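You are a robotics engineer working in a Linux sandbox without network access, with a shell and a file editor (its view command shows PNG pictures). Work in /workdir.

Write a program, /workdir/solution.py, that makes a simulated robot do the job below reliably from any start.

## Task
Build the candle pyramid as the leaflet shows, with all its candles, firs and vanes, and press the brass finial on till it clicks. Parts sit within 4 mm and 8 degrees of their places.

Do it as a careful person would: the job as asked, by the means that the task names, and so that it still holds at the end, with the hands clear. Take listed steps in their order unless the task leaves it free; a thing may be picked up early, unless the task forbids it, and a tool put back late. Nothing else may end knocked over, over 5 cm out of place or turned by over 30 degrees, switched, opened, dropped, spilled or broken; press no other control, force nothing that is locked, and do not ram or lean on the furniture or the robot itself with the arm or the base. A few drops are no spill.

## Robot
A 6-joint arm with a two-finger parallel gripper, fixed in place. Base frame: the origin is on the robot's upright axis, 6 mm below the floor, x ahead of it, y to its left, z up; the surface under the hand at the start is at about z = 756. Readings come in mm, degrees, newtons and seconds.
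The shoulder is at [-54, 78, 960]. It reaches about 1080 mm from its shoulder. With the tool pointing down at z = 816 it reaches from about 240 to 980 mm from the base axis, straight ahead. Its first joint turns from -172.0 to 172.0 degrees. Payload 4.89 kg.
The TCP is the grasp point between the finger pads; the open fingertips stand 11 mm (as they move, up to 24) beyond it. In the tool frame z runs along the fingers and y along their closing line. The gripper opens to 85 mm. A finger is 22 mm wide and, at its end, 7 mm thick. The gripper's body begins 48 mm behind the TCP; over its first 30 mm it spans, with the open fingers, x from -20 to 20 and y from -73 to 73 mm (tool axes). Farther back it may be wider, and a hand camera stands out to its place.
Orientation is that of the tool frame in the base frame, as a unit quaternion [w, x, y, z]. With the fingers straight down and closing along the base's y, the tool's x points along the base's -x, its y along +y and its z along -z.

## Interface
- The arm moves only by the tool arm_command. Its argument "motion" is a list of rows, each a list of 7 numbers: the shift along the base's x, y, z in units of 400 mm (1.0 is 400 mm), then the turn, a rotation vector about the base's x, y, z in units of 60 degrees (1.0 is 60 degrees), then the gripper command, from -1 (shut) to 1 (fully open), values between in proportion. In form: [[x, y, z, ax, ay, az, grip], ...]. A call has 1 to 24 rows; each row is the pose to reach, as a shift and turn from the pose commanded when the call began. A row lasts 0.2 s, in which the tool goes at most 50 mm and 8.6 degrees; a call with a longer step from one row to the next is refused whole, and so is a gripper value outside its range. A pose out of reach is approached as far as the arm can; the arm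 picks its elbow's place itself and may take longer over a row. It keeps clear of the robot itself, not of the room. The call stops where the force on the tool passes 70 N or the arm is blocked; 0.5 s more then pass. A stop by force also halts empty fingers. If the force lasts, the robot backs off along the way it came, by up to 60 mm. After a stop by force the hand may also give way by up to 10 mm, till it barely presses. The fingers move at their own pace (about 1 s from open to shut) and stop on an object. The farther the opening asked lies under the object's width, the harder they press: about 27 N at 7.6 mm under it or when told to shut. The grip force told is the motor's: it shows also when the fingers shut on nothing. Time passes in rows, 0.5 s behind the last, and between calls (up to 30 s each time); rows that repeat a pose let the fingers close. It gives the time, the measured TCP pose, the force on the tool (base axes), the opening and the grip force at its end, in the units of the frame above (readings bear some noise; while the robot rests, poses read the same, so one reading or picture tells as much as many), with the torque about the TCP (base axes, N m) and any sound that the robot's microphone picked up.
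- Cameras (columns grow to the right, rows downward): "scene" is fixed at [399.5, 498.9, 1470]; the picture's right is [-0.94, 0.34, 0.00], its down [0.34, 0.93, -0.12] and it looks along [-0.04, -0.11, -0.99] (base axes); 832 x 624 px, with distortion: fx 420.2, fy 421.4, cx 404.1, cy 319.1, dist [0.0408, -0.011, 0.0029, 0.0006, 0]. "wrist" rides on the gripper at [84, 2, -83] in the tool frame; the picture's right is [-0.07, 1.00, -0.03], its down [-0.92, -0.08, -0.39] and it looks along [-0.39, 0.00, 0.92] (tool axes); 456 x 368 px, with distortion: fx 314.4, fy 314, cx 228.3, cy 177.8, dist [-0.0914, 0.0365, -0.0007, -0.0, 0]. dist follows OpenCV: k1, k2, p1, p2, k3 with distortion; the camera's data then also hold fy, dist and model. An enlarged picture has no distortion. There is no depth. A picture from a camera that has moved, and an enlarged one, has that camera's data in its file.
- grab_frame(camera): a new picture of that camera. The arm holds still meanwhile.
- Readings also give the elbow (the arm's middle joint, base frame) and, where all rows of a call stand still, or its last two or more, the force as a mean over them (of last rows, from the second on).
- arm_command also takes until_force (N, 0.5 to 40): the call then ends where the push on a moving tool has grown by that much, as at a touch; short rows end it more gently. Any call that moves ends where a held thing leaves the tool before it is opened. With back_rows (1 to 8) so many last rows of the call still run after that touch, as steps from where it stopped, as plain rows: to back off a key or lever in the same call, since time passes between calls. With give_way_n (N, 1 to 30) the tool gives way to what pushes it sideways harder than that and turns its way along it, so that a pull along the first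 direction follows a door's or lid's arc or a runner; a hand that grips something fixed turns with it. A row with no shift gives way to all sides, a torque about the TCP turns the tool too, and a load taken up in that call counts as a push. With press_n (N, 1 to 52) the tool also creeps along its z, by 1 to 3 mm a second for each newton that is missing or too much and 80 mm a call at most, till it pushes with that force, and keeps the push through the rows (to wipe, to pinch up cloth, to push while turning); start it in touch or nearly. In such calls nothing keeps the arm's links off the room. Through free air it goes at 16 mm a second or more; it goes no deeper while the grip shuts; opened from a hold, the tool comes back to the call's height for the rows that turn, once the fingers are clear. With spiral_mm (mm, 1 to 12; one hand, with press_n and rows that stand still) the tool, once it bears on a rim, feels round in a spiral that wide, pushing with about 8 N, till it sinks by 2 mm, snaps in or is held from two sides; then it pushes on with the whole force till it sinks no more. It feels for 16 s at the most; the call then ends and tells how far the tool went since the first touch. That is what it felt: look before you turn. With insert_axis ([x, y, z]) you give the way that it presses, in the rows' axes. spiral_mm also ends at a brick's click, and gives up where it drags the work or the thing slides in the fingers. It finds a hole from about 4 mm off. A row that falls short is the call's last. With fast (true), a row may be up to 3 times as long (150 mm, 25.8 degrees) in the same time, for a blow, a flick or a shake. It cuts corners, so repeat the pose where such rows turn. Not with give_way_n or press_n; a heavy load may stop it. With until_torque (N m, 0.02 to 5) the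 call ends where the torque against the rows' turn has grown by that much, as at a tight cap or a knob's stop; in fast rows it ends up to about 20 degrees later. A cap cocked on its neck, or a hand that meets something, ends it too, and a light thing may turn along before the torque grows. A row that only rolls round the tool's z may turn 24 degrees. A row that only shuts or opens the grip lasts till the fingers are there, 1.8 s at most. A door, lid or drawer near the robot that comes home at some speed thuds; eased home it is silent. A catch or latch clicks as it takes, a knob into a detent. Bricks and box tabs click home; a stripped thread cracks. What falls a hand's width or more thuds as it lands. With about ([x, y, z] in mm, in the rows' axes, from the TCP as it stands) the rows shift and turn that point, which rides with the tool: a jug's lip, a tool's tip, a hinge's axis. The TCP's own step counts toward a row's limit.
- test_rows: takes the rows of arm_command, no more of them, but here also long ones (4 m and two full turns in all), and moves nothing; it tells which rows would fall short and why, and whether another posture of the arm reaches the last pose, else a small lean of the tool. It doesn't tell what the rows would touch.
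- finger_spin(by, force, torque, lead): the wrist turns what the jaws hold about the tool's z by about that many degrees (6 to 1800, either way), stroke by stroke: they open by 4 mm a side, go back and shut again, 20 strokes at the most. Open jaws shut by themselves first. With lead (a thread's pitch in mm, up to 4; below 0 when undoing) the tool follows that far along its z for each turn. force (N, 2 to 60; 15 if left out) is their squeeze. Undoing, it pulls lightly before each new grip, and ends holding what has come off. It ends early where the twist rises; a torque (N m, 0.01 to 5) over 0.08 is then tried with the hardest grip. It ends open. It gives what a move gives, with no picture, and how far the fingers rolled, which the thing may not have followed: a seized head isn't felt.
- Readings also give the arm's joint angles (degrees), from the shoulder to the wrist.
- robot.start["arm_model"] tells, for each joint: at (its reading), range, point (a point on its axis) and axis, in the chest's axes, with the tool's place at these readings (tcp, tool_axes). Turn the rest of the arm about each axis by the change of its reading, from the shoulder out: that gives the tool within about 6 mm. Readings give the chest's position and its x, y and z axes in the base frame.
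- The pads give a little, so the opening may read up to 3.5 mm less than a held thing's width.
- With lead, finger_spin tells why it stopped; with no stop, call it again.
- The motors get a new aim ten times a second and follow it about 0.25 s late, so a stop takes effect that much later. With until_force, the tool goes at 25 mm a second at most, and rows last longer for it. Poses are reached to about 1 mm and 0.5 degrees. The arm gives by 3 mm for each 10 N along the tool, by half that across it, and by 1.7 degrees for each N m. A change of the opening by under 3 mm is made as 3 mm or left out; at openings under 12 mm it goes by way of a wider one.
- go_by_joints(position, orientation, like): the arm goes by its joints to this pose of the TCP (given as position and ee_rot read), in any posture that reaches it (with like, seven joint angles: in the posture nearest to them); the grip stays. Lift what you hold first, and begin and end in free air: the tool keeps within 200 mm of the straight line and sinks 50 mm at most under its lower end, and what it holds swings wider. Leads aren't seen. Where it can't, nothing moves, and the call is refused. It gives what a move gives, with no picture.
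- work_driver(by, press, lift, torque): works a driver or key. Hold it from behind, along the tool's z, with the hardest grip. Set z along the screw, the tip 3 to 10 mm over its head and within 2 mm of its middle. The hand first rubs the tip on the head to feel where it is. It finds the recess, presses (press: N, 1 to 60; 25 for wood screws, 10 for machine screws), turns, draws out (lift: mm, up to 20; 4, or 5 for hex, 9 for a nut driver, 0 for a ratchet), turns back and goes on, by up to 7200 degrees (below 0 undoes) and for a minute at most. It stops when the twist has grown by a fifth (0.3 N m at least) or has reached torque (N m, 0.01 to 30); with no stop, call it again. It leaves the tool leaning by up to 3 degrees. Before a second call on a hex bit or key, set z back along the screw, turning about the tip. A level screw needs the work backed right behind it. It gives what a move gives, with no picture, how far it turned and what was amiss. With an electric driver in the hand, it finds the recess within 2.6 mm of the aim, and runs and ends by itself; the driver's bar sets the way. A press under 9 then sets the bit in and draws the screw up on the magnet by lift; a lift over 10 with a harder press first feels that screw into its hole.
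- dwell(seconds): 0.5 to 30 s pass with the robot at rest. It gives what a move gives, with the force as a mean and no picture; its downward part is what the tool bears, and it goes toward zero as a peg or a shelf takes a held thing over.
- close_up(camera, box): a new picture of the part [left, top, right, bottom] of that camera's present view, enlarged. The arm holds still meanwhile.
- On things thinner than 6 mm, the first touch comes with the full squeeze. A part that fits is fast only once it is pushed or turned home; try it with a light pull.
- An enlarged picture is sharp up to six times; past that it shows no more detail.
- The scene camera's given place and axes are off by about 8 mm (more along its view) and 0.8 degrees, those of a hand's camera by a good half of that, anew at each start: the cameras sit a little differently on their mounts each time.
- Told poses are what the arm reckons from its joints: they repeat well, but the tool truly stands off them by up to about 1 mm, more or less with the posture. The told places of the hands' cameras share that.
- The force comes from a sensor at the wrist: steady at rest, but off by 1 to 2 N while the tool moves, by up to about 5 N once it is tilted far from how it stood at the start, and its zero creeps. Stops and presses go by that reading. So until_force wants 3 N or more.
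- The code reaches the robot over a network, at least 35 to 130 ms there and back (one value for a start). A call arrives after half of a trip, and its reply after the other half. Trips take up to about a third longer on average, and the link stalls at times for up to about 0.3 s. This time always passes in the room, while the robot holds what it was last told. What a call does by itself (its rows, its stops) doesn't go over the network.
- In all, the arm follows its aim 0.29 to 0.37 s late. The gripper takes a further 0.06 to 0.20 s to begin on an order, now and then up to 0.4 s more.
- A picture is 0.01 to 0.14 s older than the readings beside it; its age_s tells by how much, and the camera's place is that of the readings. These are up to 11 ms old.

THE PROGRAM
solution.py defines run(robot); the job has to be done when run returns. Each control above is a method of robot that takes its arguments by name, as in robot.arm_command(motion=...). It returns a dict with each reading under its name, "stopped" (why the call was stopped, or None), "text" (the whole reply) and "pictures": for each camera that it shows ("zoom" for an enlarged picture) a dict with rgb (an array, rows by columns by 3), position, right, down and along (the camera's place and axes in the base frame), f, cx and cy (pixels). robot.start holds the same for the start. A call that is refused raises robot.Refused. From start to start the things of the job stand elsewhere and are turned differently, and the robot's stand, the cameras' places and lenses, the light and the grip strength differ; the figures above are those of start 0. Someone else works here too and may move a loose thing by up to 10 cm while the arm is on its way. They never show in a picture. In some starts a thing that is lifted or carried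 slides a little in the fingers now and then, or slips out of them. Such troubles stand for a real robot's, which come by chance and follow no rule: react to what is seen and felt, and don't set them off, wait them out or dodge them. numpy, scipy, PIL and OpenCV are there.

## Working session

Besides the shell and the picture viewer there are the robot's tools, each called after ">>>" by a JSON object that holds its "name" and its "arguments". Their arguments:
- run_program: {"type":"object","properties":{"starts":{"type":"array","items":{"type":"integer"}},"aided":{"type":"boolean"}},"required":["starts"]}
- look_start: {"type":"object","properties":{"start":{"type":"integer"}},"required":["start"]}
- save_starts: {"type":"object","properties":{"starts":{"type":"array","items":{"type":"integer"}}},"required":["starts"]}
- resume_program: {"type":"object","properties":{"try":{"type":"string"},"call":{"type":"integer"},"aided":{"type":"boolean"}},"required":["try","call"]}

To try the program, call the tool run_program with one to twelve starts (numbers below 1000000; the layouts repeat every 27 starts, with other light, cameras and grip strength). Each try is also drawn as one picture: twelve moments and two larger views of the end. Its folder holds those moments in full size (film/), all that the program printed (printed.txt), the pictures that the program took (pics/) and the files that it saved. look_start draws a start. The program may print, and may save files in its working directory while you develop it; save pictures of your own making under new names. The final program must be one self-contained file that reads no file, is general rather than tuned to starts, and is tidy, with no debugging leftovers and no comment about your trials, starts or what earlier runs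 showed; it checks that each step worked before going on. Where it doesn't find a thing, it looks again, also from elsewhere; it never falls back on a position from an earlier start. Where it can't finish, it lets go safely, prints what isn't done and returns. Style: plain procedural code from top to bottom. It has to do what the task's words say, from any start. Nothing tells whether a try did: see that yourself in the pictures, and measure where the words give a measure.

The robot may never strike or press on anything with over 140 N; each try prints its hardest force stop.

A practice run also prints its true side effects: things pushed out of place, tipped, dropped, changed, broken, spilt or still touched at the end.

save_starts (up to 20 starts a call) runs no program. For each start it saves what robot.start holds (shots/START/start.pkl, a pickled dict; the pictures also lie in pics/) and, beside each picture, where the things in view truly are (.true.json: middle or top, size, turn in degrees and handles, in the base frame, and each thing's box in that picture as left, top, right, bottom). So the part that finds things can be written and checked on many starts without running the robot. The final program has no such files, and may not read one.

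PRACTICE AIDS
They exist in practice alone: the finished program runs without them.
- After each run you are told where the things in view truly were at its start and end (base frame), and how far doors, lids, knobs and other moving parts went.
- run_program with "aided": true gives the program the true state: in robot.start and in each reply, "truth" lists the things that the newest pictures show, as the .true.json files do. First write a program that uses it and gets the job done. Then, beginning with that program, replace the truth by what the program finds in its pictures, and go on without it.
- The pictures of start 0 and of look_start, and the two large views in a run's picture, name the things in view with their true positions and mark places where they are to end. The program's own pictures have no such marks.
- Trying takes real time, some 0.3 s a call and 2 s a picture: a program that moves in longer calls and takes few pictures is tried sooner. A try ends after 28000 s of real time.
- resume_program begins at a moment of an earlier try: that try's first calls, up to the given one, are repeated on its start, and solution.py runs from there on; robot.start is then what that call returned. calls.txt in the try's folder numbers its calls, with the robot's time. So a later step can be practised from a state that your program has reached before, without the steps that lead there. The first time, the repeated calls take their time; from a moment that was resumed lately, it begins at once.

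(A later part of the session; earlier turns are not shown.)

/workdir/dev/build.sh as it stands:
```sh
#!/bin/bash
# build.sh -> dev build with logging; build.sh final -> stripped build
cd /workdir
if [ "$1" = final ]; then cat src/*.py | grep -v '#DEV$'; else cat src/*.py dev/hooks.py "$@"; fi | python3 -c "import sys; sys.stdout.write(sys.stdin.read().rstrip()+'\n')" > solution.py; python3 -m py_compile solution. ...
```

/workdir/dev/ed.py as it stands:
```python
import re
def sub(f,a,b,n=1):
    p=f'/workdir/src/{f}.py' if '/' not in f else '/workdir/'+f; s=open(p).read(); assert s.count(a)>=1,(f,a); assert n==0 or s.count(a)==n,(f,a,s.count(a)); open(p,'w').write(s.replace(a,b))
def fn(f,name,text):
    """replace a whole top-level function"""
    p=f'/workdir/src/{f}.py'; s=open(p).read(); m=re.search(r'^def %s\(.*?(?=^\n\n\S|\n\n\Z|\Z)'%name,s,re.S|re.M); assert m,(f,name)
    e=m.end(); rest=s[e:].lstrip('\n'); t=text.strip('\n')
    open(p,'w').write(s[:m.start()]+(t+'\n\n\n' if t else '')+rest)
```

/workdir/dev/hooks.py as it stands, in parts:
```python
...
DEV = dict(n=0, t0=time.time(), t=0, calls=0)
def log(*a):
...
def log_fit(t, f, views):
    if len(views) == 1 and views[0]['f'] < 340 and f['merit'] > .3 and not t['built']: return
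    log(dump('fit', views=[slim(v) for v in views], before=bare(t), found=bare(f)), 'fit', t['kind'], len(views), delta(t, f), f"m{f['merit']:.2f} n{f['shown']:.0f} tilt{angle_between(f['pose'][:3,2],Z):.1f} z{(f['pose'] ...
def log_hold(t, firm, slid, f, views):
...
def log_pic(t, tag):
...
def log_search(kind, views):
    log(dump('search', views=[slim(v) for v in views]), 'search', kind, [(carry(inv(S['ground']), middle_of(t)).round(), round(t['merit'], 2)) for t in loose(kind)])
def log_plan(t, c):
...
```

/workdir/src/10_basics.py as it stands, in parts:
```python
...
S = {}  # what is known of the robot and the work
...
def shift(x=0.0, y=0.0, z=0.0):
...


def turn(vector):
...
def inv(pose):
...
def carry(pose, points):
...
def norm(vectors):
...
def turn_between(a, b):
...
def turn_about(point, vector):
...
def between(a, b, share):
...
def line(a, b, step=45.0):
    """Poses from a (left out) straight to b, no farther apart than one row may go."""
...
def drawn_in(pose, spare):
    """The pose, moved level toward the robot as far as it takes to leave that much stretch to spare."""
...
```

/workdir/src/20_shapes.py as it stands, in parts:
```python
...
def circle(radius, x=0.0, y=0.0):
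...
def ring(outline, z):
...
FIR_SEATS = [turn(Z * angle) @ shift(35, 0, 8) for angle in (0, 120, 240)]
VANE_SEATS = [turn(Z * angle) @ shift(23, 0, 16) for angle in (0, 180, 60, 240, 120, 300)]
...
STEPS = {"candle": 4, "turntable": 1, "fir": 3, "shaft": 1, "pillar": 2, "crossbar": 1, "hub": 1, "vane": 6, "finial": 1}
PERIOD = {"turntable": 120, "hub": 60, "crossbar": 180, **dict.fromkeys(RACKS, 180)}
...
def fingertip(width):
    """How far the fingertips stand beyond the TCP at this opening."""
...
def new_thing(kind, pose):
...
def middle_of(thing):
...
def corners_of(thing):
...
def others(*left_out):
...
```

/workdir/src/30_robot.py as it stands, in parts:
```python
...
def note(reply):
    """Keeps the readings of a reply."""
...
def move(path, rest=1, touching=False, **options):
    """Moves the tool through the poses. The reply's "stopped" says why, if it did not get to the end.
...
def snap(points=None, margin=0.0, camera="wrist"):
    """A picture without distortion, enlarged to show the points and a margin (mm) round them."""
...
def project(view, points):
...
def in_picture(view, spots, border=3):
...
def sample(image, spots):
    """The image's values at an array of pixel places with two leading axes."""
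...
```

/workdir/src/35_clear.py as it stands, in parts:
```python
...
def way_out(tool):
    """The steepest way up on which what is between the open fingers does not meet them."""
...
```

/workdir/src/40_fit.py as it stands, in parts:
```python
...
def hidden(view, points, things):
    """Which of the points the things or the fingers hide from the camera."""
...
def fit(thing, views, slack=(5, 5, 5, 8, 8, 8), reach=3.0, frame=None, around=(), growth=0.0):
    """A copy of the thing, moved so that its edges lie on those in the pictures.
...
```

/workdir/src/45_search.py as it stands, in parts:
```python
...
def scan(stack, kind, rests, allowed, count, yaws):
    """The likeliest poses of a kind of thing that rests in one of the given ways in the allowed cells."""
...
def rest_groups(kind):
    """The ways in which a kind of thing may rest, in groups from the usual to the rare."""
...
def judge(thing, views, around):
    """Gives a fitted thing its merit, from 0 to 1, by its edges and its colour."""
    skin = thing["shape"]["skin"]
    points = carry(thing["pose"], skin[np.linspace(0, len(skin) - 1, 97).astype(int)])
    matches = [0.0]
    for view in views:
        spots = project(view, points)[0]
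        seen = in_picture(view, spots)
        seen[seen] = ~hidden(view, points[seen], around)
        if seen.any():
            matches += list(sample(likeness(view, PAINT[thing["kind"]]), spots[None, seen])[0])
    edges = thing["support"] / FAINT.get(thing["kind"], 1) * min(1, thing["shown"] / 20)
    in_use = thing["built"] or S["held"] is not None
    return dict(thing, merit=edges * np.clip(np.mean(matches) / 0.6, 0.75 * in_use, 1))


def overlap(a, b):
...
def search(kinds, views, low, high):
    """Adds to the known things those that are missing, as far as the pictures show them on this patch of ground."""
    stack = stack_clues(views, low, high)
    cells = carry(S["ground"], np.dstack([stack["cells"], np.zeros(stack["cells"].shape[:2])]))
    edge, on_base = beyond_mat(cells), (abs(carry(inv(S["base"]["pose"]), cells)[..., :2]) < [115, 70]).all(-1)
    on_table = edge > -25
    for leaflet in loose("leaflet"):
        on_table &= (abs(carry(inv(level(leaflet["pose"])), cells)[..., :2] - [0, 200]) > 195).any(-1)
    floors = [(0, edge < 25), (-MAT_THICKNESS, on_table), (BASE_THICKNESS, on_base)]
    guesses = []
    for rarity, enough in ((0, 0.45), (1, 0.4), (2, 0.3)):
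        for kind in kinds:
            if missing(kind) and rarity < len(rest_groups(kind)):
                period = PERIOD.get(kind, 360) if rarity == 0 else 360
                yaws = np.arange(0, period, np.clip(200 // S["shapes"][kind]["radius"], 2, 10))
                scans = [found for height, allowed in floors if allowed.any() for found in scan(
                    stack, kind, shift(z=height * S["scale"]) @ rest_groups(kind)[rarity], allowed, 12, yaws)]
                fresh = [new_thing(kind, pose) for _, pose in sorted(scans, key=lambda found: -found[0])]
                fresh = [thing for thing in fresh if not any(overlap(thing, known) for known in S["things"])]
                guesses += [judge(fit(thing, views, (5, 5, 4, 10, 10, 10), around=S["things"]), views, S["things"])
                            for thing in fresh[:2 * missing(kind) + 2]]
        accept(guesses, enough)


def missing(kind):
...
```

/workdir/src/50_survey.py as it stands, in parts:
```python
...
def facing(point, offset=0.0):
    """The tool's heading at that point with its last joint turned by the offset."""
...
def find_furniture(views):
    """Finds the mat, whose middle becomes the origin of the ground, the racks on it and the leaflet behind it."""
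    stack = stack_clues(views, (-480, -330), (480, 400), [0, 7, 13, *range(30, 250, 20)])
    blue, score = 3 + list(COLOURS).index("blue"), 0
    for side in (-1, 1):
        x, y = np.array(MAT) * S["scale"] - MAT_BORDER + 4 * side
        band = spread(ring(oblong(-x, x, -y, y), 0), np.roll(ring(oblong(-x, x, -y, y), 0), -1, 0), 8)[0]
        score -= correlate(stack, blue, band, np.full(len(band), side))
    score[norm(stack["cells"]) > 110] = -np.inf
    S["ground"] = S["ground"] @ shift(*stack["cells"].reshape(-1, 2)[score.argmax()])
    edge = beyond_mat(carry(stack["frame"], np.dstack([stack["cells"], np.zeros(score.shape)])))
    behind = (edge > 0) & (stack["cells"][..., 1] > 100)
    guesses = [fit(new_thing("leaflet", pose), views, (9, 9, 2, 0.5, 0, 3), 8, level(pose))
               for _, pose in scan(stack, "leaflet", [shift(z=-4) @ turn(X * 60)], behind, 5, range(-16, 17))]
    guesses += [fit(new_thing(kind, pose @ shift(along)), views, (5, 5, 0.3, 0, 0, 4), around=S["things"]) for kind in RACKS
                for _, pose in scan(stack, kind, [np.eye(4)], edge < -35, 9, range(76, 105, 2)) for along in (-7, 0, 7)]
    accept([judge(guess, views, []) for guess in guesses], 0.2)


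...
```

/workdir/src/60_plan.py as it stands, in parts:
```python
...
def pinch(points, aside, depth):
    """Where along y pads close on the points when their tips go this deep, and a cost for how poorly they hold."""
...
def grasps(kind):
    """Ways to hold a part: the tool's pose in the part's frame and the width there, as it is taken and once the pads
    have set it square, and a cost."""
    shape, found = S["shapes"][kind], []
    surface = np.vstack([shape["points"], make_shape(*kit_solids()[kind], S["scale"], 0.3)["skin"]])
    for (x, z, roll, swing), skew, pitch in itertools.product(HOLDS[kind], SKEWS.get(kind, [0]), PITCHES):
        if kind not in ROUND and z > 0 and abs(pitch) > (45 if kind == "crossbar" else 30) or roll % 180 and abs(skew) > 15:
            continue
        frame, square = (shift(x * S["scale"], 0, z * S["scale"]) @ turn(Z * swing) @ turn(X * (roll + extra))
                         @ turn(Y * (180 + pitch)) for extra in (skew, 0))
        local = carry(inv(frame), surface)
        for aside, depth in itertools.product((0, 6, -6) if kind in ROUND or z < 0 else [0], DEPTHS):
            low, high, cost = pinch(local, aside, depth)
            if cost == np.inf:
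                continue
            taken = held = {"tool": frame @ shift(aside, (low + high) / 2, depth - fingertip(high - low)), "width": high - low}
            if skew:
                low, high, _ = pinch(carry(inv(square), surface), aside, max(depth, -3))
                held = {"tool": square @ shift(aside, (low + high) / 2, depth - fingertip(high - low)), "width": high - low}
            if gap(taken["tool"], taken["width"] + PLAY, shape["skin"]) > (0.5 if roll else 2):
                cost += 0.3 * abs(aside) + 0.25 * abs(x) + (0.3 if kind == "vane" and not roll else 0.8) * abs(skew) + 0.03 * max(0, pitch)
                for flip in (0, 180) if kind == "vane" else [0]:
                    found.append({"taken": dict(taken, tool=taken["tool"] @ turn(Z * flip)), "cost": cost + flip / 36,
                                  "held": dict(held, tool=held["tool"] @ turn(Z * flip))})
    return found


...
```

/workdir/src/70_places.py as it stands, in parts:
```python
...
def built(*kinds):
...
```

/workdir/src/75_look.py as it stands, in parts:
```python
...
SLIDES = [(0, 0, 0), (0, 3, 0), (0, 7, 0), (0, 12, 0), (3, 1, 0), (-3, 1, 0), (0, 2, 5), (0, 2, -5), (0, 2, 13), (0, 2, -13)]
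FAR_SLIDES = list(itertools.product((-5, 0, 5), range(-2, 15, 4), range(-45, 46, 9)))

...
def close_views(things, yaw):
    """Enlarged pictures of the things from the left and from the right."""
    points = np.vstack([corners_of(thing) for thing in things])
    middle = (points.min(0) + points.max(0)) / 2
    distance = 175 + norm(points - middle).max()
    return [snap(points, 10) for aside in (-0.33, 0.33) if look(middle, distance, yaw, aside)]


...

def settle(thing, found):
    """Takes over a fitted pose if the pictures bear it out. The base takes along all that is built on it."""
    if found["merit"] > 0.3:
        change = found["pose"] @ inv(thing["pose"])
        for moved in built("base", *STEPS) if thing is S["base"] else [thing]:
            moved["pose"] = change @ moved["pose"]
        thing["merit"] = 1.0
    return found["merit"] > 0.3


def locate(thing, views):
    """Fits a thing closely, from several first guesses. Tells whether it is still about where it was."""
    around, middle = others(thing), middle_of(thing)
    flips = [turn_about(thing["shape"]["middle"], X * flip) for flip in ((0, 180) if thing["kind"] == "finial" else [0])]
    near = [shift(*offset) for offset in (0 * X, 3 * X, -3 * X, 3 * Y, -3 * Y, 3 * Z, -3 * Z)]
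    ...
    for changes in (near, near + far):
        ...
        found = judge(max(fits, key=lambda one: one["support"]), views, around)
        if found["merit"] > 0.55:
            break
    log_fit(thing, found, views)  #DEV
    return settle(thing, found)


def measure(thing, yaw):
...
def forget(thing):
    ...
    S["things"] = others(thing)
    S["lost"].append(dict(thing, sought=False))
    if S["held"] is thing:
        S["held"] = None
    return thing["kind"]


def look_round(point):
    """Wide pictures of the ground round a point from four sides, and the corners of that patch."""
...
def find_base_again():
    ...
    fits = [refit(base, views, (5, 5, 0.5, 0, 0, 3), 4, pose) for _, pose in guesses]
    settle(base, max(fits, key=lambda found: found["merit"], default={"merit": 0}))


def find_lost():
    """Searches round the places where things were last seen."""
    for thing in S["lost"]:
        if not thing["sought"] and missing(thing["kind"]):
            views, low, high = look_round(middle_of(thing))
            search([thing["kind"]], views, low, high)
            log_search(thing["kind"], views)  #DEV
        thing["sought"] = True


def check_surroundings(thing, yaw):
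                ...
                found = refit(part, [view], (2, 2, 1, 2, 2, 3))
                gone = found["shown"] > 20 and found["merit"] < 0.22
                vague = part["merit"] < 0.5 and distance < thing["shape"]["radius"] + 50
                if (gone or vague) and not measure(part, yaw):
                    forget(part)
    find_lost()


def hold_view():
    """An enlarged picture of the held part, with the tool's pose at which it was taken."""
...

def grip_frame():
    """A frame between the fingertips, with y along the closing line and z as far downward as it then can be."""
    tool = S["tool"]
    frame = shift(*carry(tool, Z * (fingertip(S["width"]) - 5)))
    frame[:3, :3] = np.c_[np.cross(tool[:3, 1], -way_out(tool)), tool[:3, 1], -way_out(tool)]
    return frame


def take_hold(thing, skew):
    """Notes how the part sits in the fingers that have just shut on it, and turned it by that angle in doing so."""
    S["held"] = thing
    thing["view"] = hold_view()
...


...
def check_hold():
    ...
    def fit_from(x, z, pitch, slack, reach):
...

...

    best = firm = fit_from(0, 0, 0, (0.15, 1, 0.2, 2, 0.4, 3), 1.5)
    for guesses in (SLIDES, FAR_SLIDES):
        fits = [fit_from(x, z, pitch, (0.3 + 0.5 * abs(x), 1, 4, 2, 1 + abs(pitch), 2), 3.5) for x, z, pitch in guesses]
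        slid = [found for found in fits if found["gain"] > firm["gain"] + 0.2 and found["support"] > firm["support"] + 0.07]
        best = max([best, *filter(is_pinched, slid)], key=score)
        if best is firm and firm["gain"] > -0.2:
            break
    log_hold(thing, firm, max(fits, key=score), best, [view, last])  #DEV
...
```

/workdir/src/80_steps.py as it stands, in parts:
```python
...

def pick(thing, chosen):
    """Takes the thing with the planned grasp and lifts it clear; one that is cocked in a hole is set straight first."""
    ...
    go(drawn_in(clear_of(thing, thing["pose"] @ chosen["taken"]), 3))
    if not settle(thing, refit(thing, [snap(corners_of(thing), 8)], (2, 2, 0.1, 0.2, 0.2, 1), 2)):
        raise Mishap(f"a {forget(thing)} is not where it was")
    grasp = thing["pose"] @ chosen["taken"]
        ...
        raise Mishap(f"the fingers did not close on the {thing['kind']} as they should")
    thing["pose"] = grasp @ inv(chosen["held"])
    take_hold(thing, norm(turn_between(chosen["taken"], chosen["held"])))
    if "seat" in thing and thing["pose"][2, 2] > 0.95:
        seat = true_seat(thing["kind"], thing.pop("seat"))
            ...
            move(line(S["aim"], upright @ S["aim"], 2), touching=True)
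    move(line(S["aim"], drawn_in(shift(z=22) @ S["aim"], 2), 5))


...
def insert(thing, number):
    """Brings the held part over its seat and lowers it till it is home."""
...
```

View /workdir/dev/a.png

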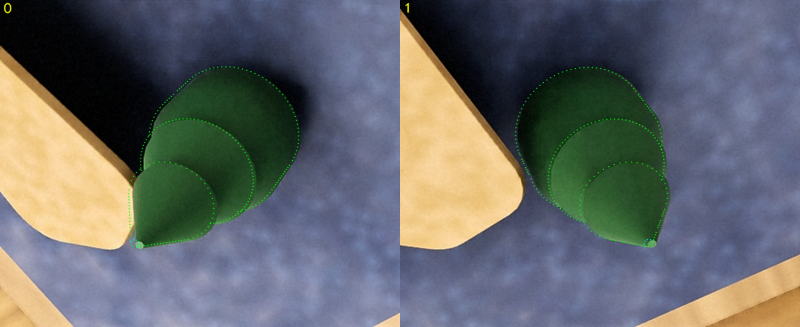

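```bash
cd /workdir; cat > /tmp/e4.py <<'E'
import sys; sys.path.insert(0,'/workdir/dev')
from ed import *
# ---- search with verification
fn('45_search','accept','''
def accept(guesses, enough, sure=0.5):
    """Takes the best guesses for what is missing. One that is not sure has to stand a closer look first."""
    for guess in sorted(guesses, key=lambda one: -one["merit"]):
        if guess["merit"] > enough and missing(guess["kind"]) and not any(overlap(guess, known) for known in S["things"]):
            if guess["merit"] > sure or measure(guess, facing(middle_of(guess))):
                S["things"].append(guess)
                continue
            for twin in guesses:
                if norm(middle_of(twin) - middle_of(guess)) < 8 and abs(twin["pose"][:3, 2] @ guess["pose"][:3, 2]) > 0.9:
                    twin["merit"] *= twin["kind"] != guess["kind"]
''')
sub('45_search','''    guesses = []
    for rarity, enough in ((0, 0.45), (1, 0.4), (2, 0.3)):
        for kind in kinds:
            if missing(kind) and rarity < len(rest_groups(kind)):
                period = PERIOD.get(kind, 360) if rarity == 0 else 360
                yaws = np.arange(0, period, np.clip(200 // S["shapes"][kind]["radius"], 2, 10))
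                scans = [found for height, allowed in floors if allowed.any() for found in scan(
                    stack, kind, shift(z=height * S["scale"]) @ rest_groups(kind)[rarity], allowed, 12, yaws)]
                fresh = [new_thing(kind, pose) for _, pose in sorted(scans, key=lambda found: -found[0])]
                fresh = [thing for thing in fresh if not any(overlap(thing, known) for known in S["things"])]
                guesses += [judge(fit(thing, views, (5, 5, 4, 10, 10, 10), around=S["things"]), views, S["things"])
                            for thing in fresh[:2 * missing(kind) + 2]]
        accept(guesses, enough)
''','''    leads, guesses = {}, []
    for rarity, enough in enumerate((0.38, 0.33, 0.24)):
        for kind in filter(missing, kinds):
            period = PERIOD.get(kind, 360) if rarity == 0 else 360
            yaws = np.arange(0, period, np.clip(200 // S["shapes"][kind]["radius"], 2, 10))
            scans = [found for height, allowed in floors if allowed.any() for found in scan(
                stack, kind, shift(z=height * S["scale"]) @ rest_groups(kind)[rarity], allowed, 12 + 3 * missing(kind), yaws)]
            leads[kind, rarity] = [new_thing(kind, pose) for _, pose in sorted(scans, key=lambda found: -found[0])]
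        for (kind, _), waiting in leads.items():
            fresh = [thing for thing in waiting if missing(kind) and not any(overlap(thing, known) for known in S["things"])]
            guesses += [judge(fit(thing, views, (5, 5, 4, 10, 10, 10), around=S["things"]), views, S["things"])
                        for thing in fresh[:2 * missing(kind) + 2]]
            waiting[:] = fresh[2 * missing(kind) + 2:]
        accept(guesses, enough)
''')
sub('45_search','''    in_use = thing["built"] or S["held"] is not None
''','''    in_use = thing["built"] or S["held"] is not None
''')
sub('50_survey','for guess in guesses], 0.2)','for guess in guesses], 0.2, 0)')

# ---- tracking
sub('75_look','''    distance = 175 + norm(points - middle).max()
''','''    distance = 175 + norm(points - middle).max() + 90 * any(map(missing, ("shaft", "pillar")))
''')
sub('75_look','"""Enlarged pictures of the things from the left and from the right."""','"""Enlarged pictures of the things from the left and from the right; from higher up while a tall part is missing."""')
fn('75_look','refit','''
def riders(thing):
    """The thing and the parts built on it that move with it."""
    kinds = {"base": STEPS, "turntable": ["fir"], "hub": ["vane"]}.get(thing["kind"], [])
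    return [thing, *built(*kinds)] if thing["built"] else [thing]


def displace(things, change):
    for thing in things:
        thing["pose"] = change @ thing["pose"]


def find_spin(thing, views):
    """Turns a hub or a turntable about its axis so that its holes lie on the spots that differ most from its top."""
    holes = {"turntable": FIR_SEATS, "hub": VANE_SEATS}.get(thing["kind"])
    if not holes:
        return
    spins = np.arange(-PERIOD[thing["kind"]] / 2, PERIOD[thing["kind"]] / 2)
    patch = np.vstack([carry(hole, ring(circle(2)[::8], 0)) for hole in holes]) * S["scale"]
    points = np.array([carry(thing["pose"] @ turn(Z * spin), patch) for spin in spins])
    odd, count = 0 * spins, 0 * spins + 3
    for view in views:
        spots = project(view, points)[0]
        seen = in_picture(view, spots) & ~hidden(view, np.vstack(points), [thing, *others(thing)]).reshape(len(spins), -1)
        if seen.any():
            logs = np.log(sample(view["rgb"], spots) + np.float32(10))
            odd += (np.minimum(1, norm(logs - np.median(logs[seen], axis=0))) * seen).sum(1)
            count += seen.sum(1)
    share = odd / count
    if share.max() > max(0.5, 0.2 + share[len(spins) // 2]):
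        displace(riders(thing), thing["pose"] @ turn(Z * spins[share.argmax()]) @ inv(thing["pose"]))


def refit(thing, views, slack, reach=3.0, start=None):
    """A judged fit of a known thing, from its pose or from another."""
    find_spin(thing, views)
    around, guess = others(thing), thing if start is None else dict(thing, pose=start)
    found = judge(fit(guess, views, slack, reach, around=around), views, around)
    log_fit(thing, found, views)  #DEV
    return found
''')
fn('75_look','settle','''
def settle(thing, found):
    """Takes over a fitted pose if the pictures bear it out, and tells whether they do."""
    sound = found["support"] > (0.33 if thing["built"] else 0.4) and found["merit"] > 0.15 and found["shown"] > 12
    if sound:
        displace(riders(thing), found["pose"] @ inv(thing["pose"]))
    return sound
''')
sub('75_look','''        if found["merit"] > 0.55:
            break
    log_fit(thing, found, views)  #DEV
    return settle(thing, found)
''','''        if found["support"] > 0.5:
            break
    log_fit(thing, found, views)  #DEV
    if settle(thing, found) and thing["kind"] in ("turntable", "hub"):
        found = refit(thing, views, (1, 1, 1, 2, 2, 4), 1.5)
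    return settle(thing, found)
''')
sub('75_look','default={"merit": 0}))','default={"support": 0}))')
sub('75_look','key=lambda found: found["merit"], default','key=lambda found: found["support"], default')
sub('75_look','''    S["lost"].append(dict(thing, sought=False))
''','''    S["lost"].append(thing)
''')
fn('75_look','find_lost','''
def find_lost():
    """Searches round the places where things were last seen."""
    while S["lost"]:
        thing = S["lost"].pop()
        if missing(thing["kind"]):
            views, low, high = look_round(middle_of(thing))
            search([thing["kind"]], views, low, high)
            log_search(thing["kind"], views)  #DEV
''')
sub('75_look','''                gone = found["shown"] > 20 and found["merit"] < 0.22
                vague = part["merit"] < 0.5 and distance < thing["shape"]["radius"] + 50
                if (gone or vague) and not measure(part, yaw):
''','''                if found["shown"] > 20 and found["support"] < 0.25 and not measure(part, yaw):
''')
sub('75_look','range(-45, 46, 9)','range(-63, 64, 9)')
fn('75_look','grip_frame','''
def grip_frame():
    """A frame where the pads touch the held part, with y along the closing line and z as far downward as it can be."""
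    tool = S["tool"]
    local = carry(inv(tool) @ S["held"]["pose"], S["held"]["shape"]["skin"])
    off_pad = np.maximum(0, abs(local[:, ::2] - [0, fingertip(S["width"]) - 18.75]) - [11, 18.75])
    nearness = abs(local[:, 1]) - 5 * norm(off_pad)
    frame = shift(*carry(tool, local[nearness > nearness.max() - 0.7].mean(0) * [1, 0, 1]))
    frame[:3, :3] = np.c_[np.cross(tool[:3, 1], -way_out(tool)), tool[:3, 1], -way_out(tool)]
    return frame
''')
fn('75_look','take_hold','''
def find_skew(askew):
    """Finds how far the pads have set the held part square, from the pose in the hand that it had when they met it."""
    thing, tool, view = S["held"], S["tool"], hold_view()
    around, frame = others(thing), grip_frame()
    fits = [fit(dict(thing, pose=tool @ between(thing["in hand"], askew, share)), [view], (0.5, 1.5, 2, 6, 4, 6), 3, frame, around)
            for share in np.arange(0, 1.6, 0.25)]
    best = max(fits, key=lambda found: found["support"] + 0.07 * (found is fits[0]))
    log_hold(thing, fits[0], best, best, [view])  #DEV
    thing.update({"pose": best["pose"], "in hand": inv(tool) @ best["pose"], "view": view})
''')
sub('75_look','''    best = firm = fit_from(0, 0, 0, (0.15, 1, 0.2, 2, 0.4, 3), 1.5)
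''','''    best = firm = fit_from(0, 0, 0, (0.15, 1, 0.2, 2, 0.4, 3), 1.5)
    unmoved = fit_from(0, 0, 0, [0] * 6, 1)
''')
sub('75_look','''        if best is firm and firm["gain"] > -0.2:
''','''        if best is firm and firm["support"] > max(0.45, unmoved["support"] - unmoved["gain"] - 0.15):
''')
sub('80_steps','''    if not settle(thing, refit(thing, [snap(corners_of(thing), 8)], (2, 2, 0.1, 0.2, 0.2, 1), 2)):
''','''    found = refit(thing, [snap(corners_of(thing), 8)], (2, 2, 0.1, 0.2, 0.2, 1), 2)
    if found["shown"] > 25 and not settle(thing, found):
''')
sub('80_steps','''    thing["pose"] = grasp @ inv(chosen["held"])
    take_hold(thing, norm(turn_between(chosen["taken"], chosen["held"])))
''','''    askew, square = (inv(S["tool"]) @ grasp @ inv(chosen[stage]) for stage in ("taken", "held"))
    S["held"] = thing
    thing.update({"pose": S["tool"] @ square, "in hand": square})
    thing["view"] = hold_view()
''')
sub('80_steps','''    move(line(S["aim"], drawn_in(shift(z=22) @ S["aim"], 2), 5))
''','''    lift()
    if norm(turn_between(askew, square)) > 1:
        find_skew(askew)
''')
sub('80_steps','''def pick(thing, chosen):''','''def lift():
    move(line(S["aim"], drawn_in(shift(z=22) @ S["aim"], 2), 5))


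def pick(thing, chosen):''')
sub('dev/hooks.py',"f['merit'] > .3 and not t['built']","f['support'] > .3 and not t['built']")
sub('dev/hooks.py',"round(t['merit'], 2)","round(float(t['merit']), 2)")

# ---- grasps
sub('60_plan','''            low, high, cost = pinch(local, aside, depth)
            if cost == np.inf:
                continue
''','''            low, high, cost = pinch(local, aside, depth)
            if cost == np.inf or kind == "finial" and roll and high - low < 35 * S["scale"]:
                continue
''')
E
python3 /tmp/e4.py
cat > dev/x_stuck.py <<'E'

def lift():
    z0=S['tool'][2,3]; F0=S['force']; t=S['held']
    def say(tag): log('X',tag,'z %.1f'%(S['tool'][2,3]-z0),'aim %.1f'%(S['aim'][2,3]-z0),(S['force']).round(1))
    def up(n):
        for _ in range(n):
            if S['force'][2]<-4: break
            move([shift(z=.5)@S['aim']],touching=True); say('up')
    say('start'); up(12)
    for k in range(4):
        p=t['pose'][:3,3]; A=S['aim']
        move(line(A,turn_about(p,Z*20)@A)+line(turn_about(p,Z*20)@A,turn_about(p,-Z*20)@A)+line(turn_about(p,-Z*20)@A,A),touching=True); say('twist'); up(3)
    for k in range(3):
        note(S['robot'].dwell(seconds=5)); say('dwell'); up(3)
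    for ax in (X,Y,X,Y):
        p=t['pose'][:3,3]+3*Z; A=S['aim']; ax=S['ground'][:3,:3]@ax
        move([turn_about(p,ax*a)@A for a in (3,6,6,3,0,-3,-6,-6,-3,0)],touching=True); say('rock'); up(3)
    for _ in range(10): move([shift(z=1)@S['aim']],touching=True); say('pull')
    log_pic(t,'stuck'); raise SystemExit
E
dev/build.sh dev/x_stuck.py; echo /workdir/runs/017_start171/st/258.pkl > dev/resume.txt
```

```text
2008 solution.py
```

>>> {"name": "resume_program", "arguments": {"try": "017_start171", "call": 258}}

```text
start 171: the program ran to its end; ended at 419 s after 54 calls; force stops 0; side effects: pyr fir2 is still touched; picture: runs/018_start171/film.png
truly, at the start (base frame, mm): red pyramid candle middle [596.0, 505.0, 789.0], turned 170.0 degrees; red pyramid candle middle [584.0, 571.0, 789.0], turned -113.0 degrees; red pyramid candle middle [575.0, 615.0, 789.0], turned -113.0 degrees; red pyramid candle middle [537.0, 657.0, 789.0], turned -50.0 degrees; white turntable middle [302.0, 470.0, 770.0], turned 151.0 degrees; green peg fir middle [517.0, 452.0, 772.0], turned -146.0 degrees; green peg fir middle [710.0, 481.0, 772.0], turned 25.0 degrees; green peg fir middle [533.0, 523.0, 781.0], turned -149.0 degrees; pyramid shaft middle [664.0, 540.0, 822.0], turned -125.0 degrees; turned pillar middle [652.0, 597.0, 816.0], turned -25.0 degrees; turned pillar middle [615.0, 656.0, 816.0], turned -117.0 degrees; pyramid crossbar middle [644.0, 807.0, 759.0], turned 33.0 degrees; vane hub middle [397.0, 445.0, 761.0], turned -165.0 degrees; pyramid vane middle [89.0, 371.0, 755.0], turned 169.0 degrees; pyramid vane middle [128.0, 476.0, 767.0], turned -169.0 degrees; pyramid vane middle [118.0, 524.0, 767.0], turned -169.0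 degrees
truly, at the end (base frame, mm): red pyramid candle middle [446.0, 611.0, 811.0], turned -174.0 degrees; red pyramid candle middle [268.0, 577.0, 811.0], turned -120.0 degrees; red pyramid candle middle [428.0, 702.0, 808.0], turned -135.0 degrees; red pyramid candle middle [250.0, 667.0, 808.0], turned -44.0 degrees; white turntable middle [348.0, 639.0, 793.0], turned -162.0 degrees; green peg fir middle [517.0, 452.0, 772.0], turned -146.0 degrees; green peg fir middle [710.0, 481.0, 772.0], turned 25.0 degrees; green peg fir middle [532.0, 526.0, 790.0], turned 175.0 degrees; turned pillar middle [651.0, 596.0, 822.0], turned -26.0 degrees; turned pillar middle [613.0, 655.0, 820.0], turned -117.0 degrees; pyramid crossbar middle [644.0, 804.0, 760.0], turned 33.0 degrees; vane hub middle [394.0, 444.0, 769.0], turned -166.0 degrees; pyramid vane middle [89.0, 368.0, 756.0], turned 170.0 degrees; pyramid vane middle [126.0, 477.0, 773.0], turned -169.0 degrees; pyramid vane middle [116.0, 524.0, 772.0], turned -169.0 degrees; pyramid vane middle [107.0, 571.0, 771.0], turned -169.0 degrees
```

```bash
cd /workdir && ls && ls dev dev/../src 2>/dev/null; wc -l src/*.py; grep " X " runs/018_start171/log.txt | head -60; cat dev/x_stuck.py
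```

```text
__pycache__
cache
dev
pics
runs
shots
solution.py
src
start0
dev:
__pycache__
a.png
b.png
ba.py
build.sh
c.png
dims.py
ed.py
fy
gather.py
hooks.py
lib.py
mont.py
ortho.py
plan.out
rect.py
resume.txt
sheet.py
sheet_scene_0.png
sheet_scene_18.png
sheet_scene_9.png
sheet_wrist_0.png
sheet_wrist_12.png
sheet_wrist_24.png
show.py
sum.sh
t_base.py
t_cal.py
t_dims.py
t_dims2.py
t_hold.py
t_ins.py
t_mat.py
t_plan.py
t_search.py
t_stats.py
t_view.py
top.py
v.py
x.py
x_skew.py
x_stuck.py

dev/../src:
10_basics.py
20_shapes.py
30_robot.py
35_clear.py
40_fit.py
45_search.py
50_survey.py
60_plan.py
70_places.py
72_push.py
75_look.py
80_steps.py
  146 src/10_basics.py
  187 src/20_shapes.py
  116 src/30_robot.py
  105 src/35_clear.py
  151 src/40_fit.py
  187 src/45_search.py
  119 src/50_survey.py
  139 src/60_plan.py
  120 src/70_places.py
   78 src/72_push.py
  214 src/75_look.py
  372 src/80_steps.py
 1934 total
[346|374|c271] X start z 0.0 aim -0.1 [ 0.2 -0.7  1. ]
[347|377|c272] X up z 0.0 aim 0.4 [ 0.2 -0.5  1.1]
[349|382|c273] X up z 0.1 aim 0.9 [-0.5 -1.  -1.1]
[350|385|c274] X up z 0.1 aim 1.4 [-0.4 -1.1 -2. ]
[351|388|c275] X up z 0.2 aim 1.9 [ 0.2 -0.7 -5.4]
[354|400|c276] X twist z 1.6 aim 1.9 [-0.5 -0.1 -0.5]
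[355|403|c277] X up z 1.7 aim 2.4 [-1.5 -0.8 -0.1]
[356|407|c278] X up z 1.7 aim 2.9 [ 0.  -1.2 -2.7]
[357|410|c279] X up z 1.8 aim 3.4 [-0.8 -1.  -3. ]
[360|421|c280] X twist z 3.1 aim 3.4 [-0.5 -0.4 -2.3]
[362|424|c281] X up z 3.1 aim 3.9 [ 0.2 -0.3 -4.9]
[365|435|c282] X twist z 4.5 aim 3.9 [ 1.1  1.3 -1.9]
[366|438|c283] X up z 4.5 aim 4.4 [ 0.4 -0.1 -1.7]
[367|441|c284] X up z 4.6 aim 4.9 [ 0.2 -0.6 -2.3]
[368|444|c285] X up z 4.6 aim 5.4 [ 0.6 -0.6 -5.3]
[372|457|c286] X twist z 6.2 aim 5.4 [-0.4 -0.9  3.2]
[373|460|c287] X up z 6.2 aim 5.9 [-0.7 -0.5  3.1]
[374|462|c288] X up z 6.2 aim 6.4 [ 0.1 -0.2  1. ]
[375|465|c289] X up z 6.2 aim 6.9 [-0.1 -0.4  0.6]
[375|478|c290] X dwell z 6.2 aim 6.9 [-0.4 -0.4  0.7]
[382|481|c291] X up z 6.2 aim 7.4 [ 0.1 -0.3 -2. ]
[383|484|c292] X up z 6.3 aim 7.9 [-0.5 -0.7 -2.5]
[384|486|c293] X up z 6.3 aim 8.4 [ 0.5 -2.7 -4.6]
[384|500|c294] X dwell z 6.5 aim 8.4 [ 0.4 -2.8 -4.4]
[384|514|c295] X dwell z 6.7 aim 8.4 [ 0.4 -2.8 -4.1]
[398|521|c296] X rock z 7.0 aim 8.4 [ 2.3 -0.2 -5.5]
[400|528|c297] X rock z 7.1 aim 8.4 [ 1.5  0.2 -2.6]
[402|531|c298] X up z 7.1 aim 8.9 [ 0.3 -0.2 -4.9]
[404|538|c299] X rock z 7.3 aim 8.9 [-0.2 -1.1 -5.8]
[407|545|c300] X rock z 7.4 aim 8.9 [-1.  -0.8 -3.3]
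[408|548|c301] X up z 7.4 aim 9.4 [-0.5 -0.5 -6. ]
[409|551|c302] X pull z 7.5 aim 10.4 [-0.6 -0.8 -8.4]
[410|554|c303] X pull z 7.6 aim 11.4 [ -0.4  -0.8 -11.3]
[411|556|c304] X pull z 7.9 aim 12.4 [ -0.8  -0.7 -13.6]
[412|559|c305] X pull z 8.5 aim 13.4 [ -0.7  -0.9 -13.4]
[413|561|c306] X pull z 10.1 aim 14.4 [ -0.4   0.  -13.9]
[414|564|c307] X pull z 10.6 aim 15.4 [ -0.4  -0.1 -13.4]
[415|566|c308] X pull z 12.2 aim 16.4 [ -0.8  -0.2 -13.4]
[416|569|c309] X pull z 12.7 aim 17.4 [ -0.7  -0.2 -13.2]
[417|572|c310] X pull z 13.4 aim 18.4 [ -0.4  -0.2 -13.5]
[418|574|c311] X pull z 14.9 aim 19.4 [ -0.5  -0.3 -14. ]

def lift():
    z0=S['tool'][2,3]; F0=S['force']; t=S['held']
    def say(tag): log('X',tag,'z %.1f'%(S['tool'][2,3]-z0),'aim %.1f'%(S['aim'][2,3]-z0),(S['force']).round(1))
    def up(n):
        for _ in range(n):
            if S['force'][2]<-4: break
            move([shift(z=.5)@S['aim']],touching=True); say('up')
    say('start'); up(12)
    for k in range(4):
        p=t['pose'][:3,3]; A=S['aim']
        move(line(A,turn_about(p,Z*20)@A)+line(turn_about(p,Z*20)@A,turn_about(p,-Z*20)@A)+line(turn_about(p,-Z*20)@A,A),touching=True); say('twist'); up(3)
    for k in range(3):
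        note(S['robot'].dwell(seconds=5)); say('dwell'); up(3)
    for ax in (X,Y,X,Y):
        p=t['pose'][:3,3]+3*Z; A=S['aim']; ax=S['ground'][:3,:3]@ax
        move([turn_about(p,ax*a)@A for a in (3,6,6,3,0,-3,-6,-6,-3,0)],touching=True); say('rock'); up(3)
    for _ in range(10): move([shift(z=1)@S['aim']],touching=True); say('pull')
    log_pic(t,'stuck'); raise SystemExit
```

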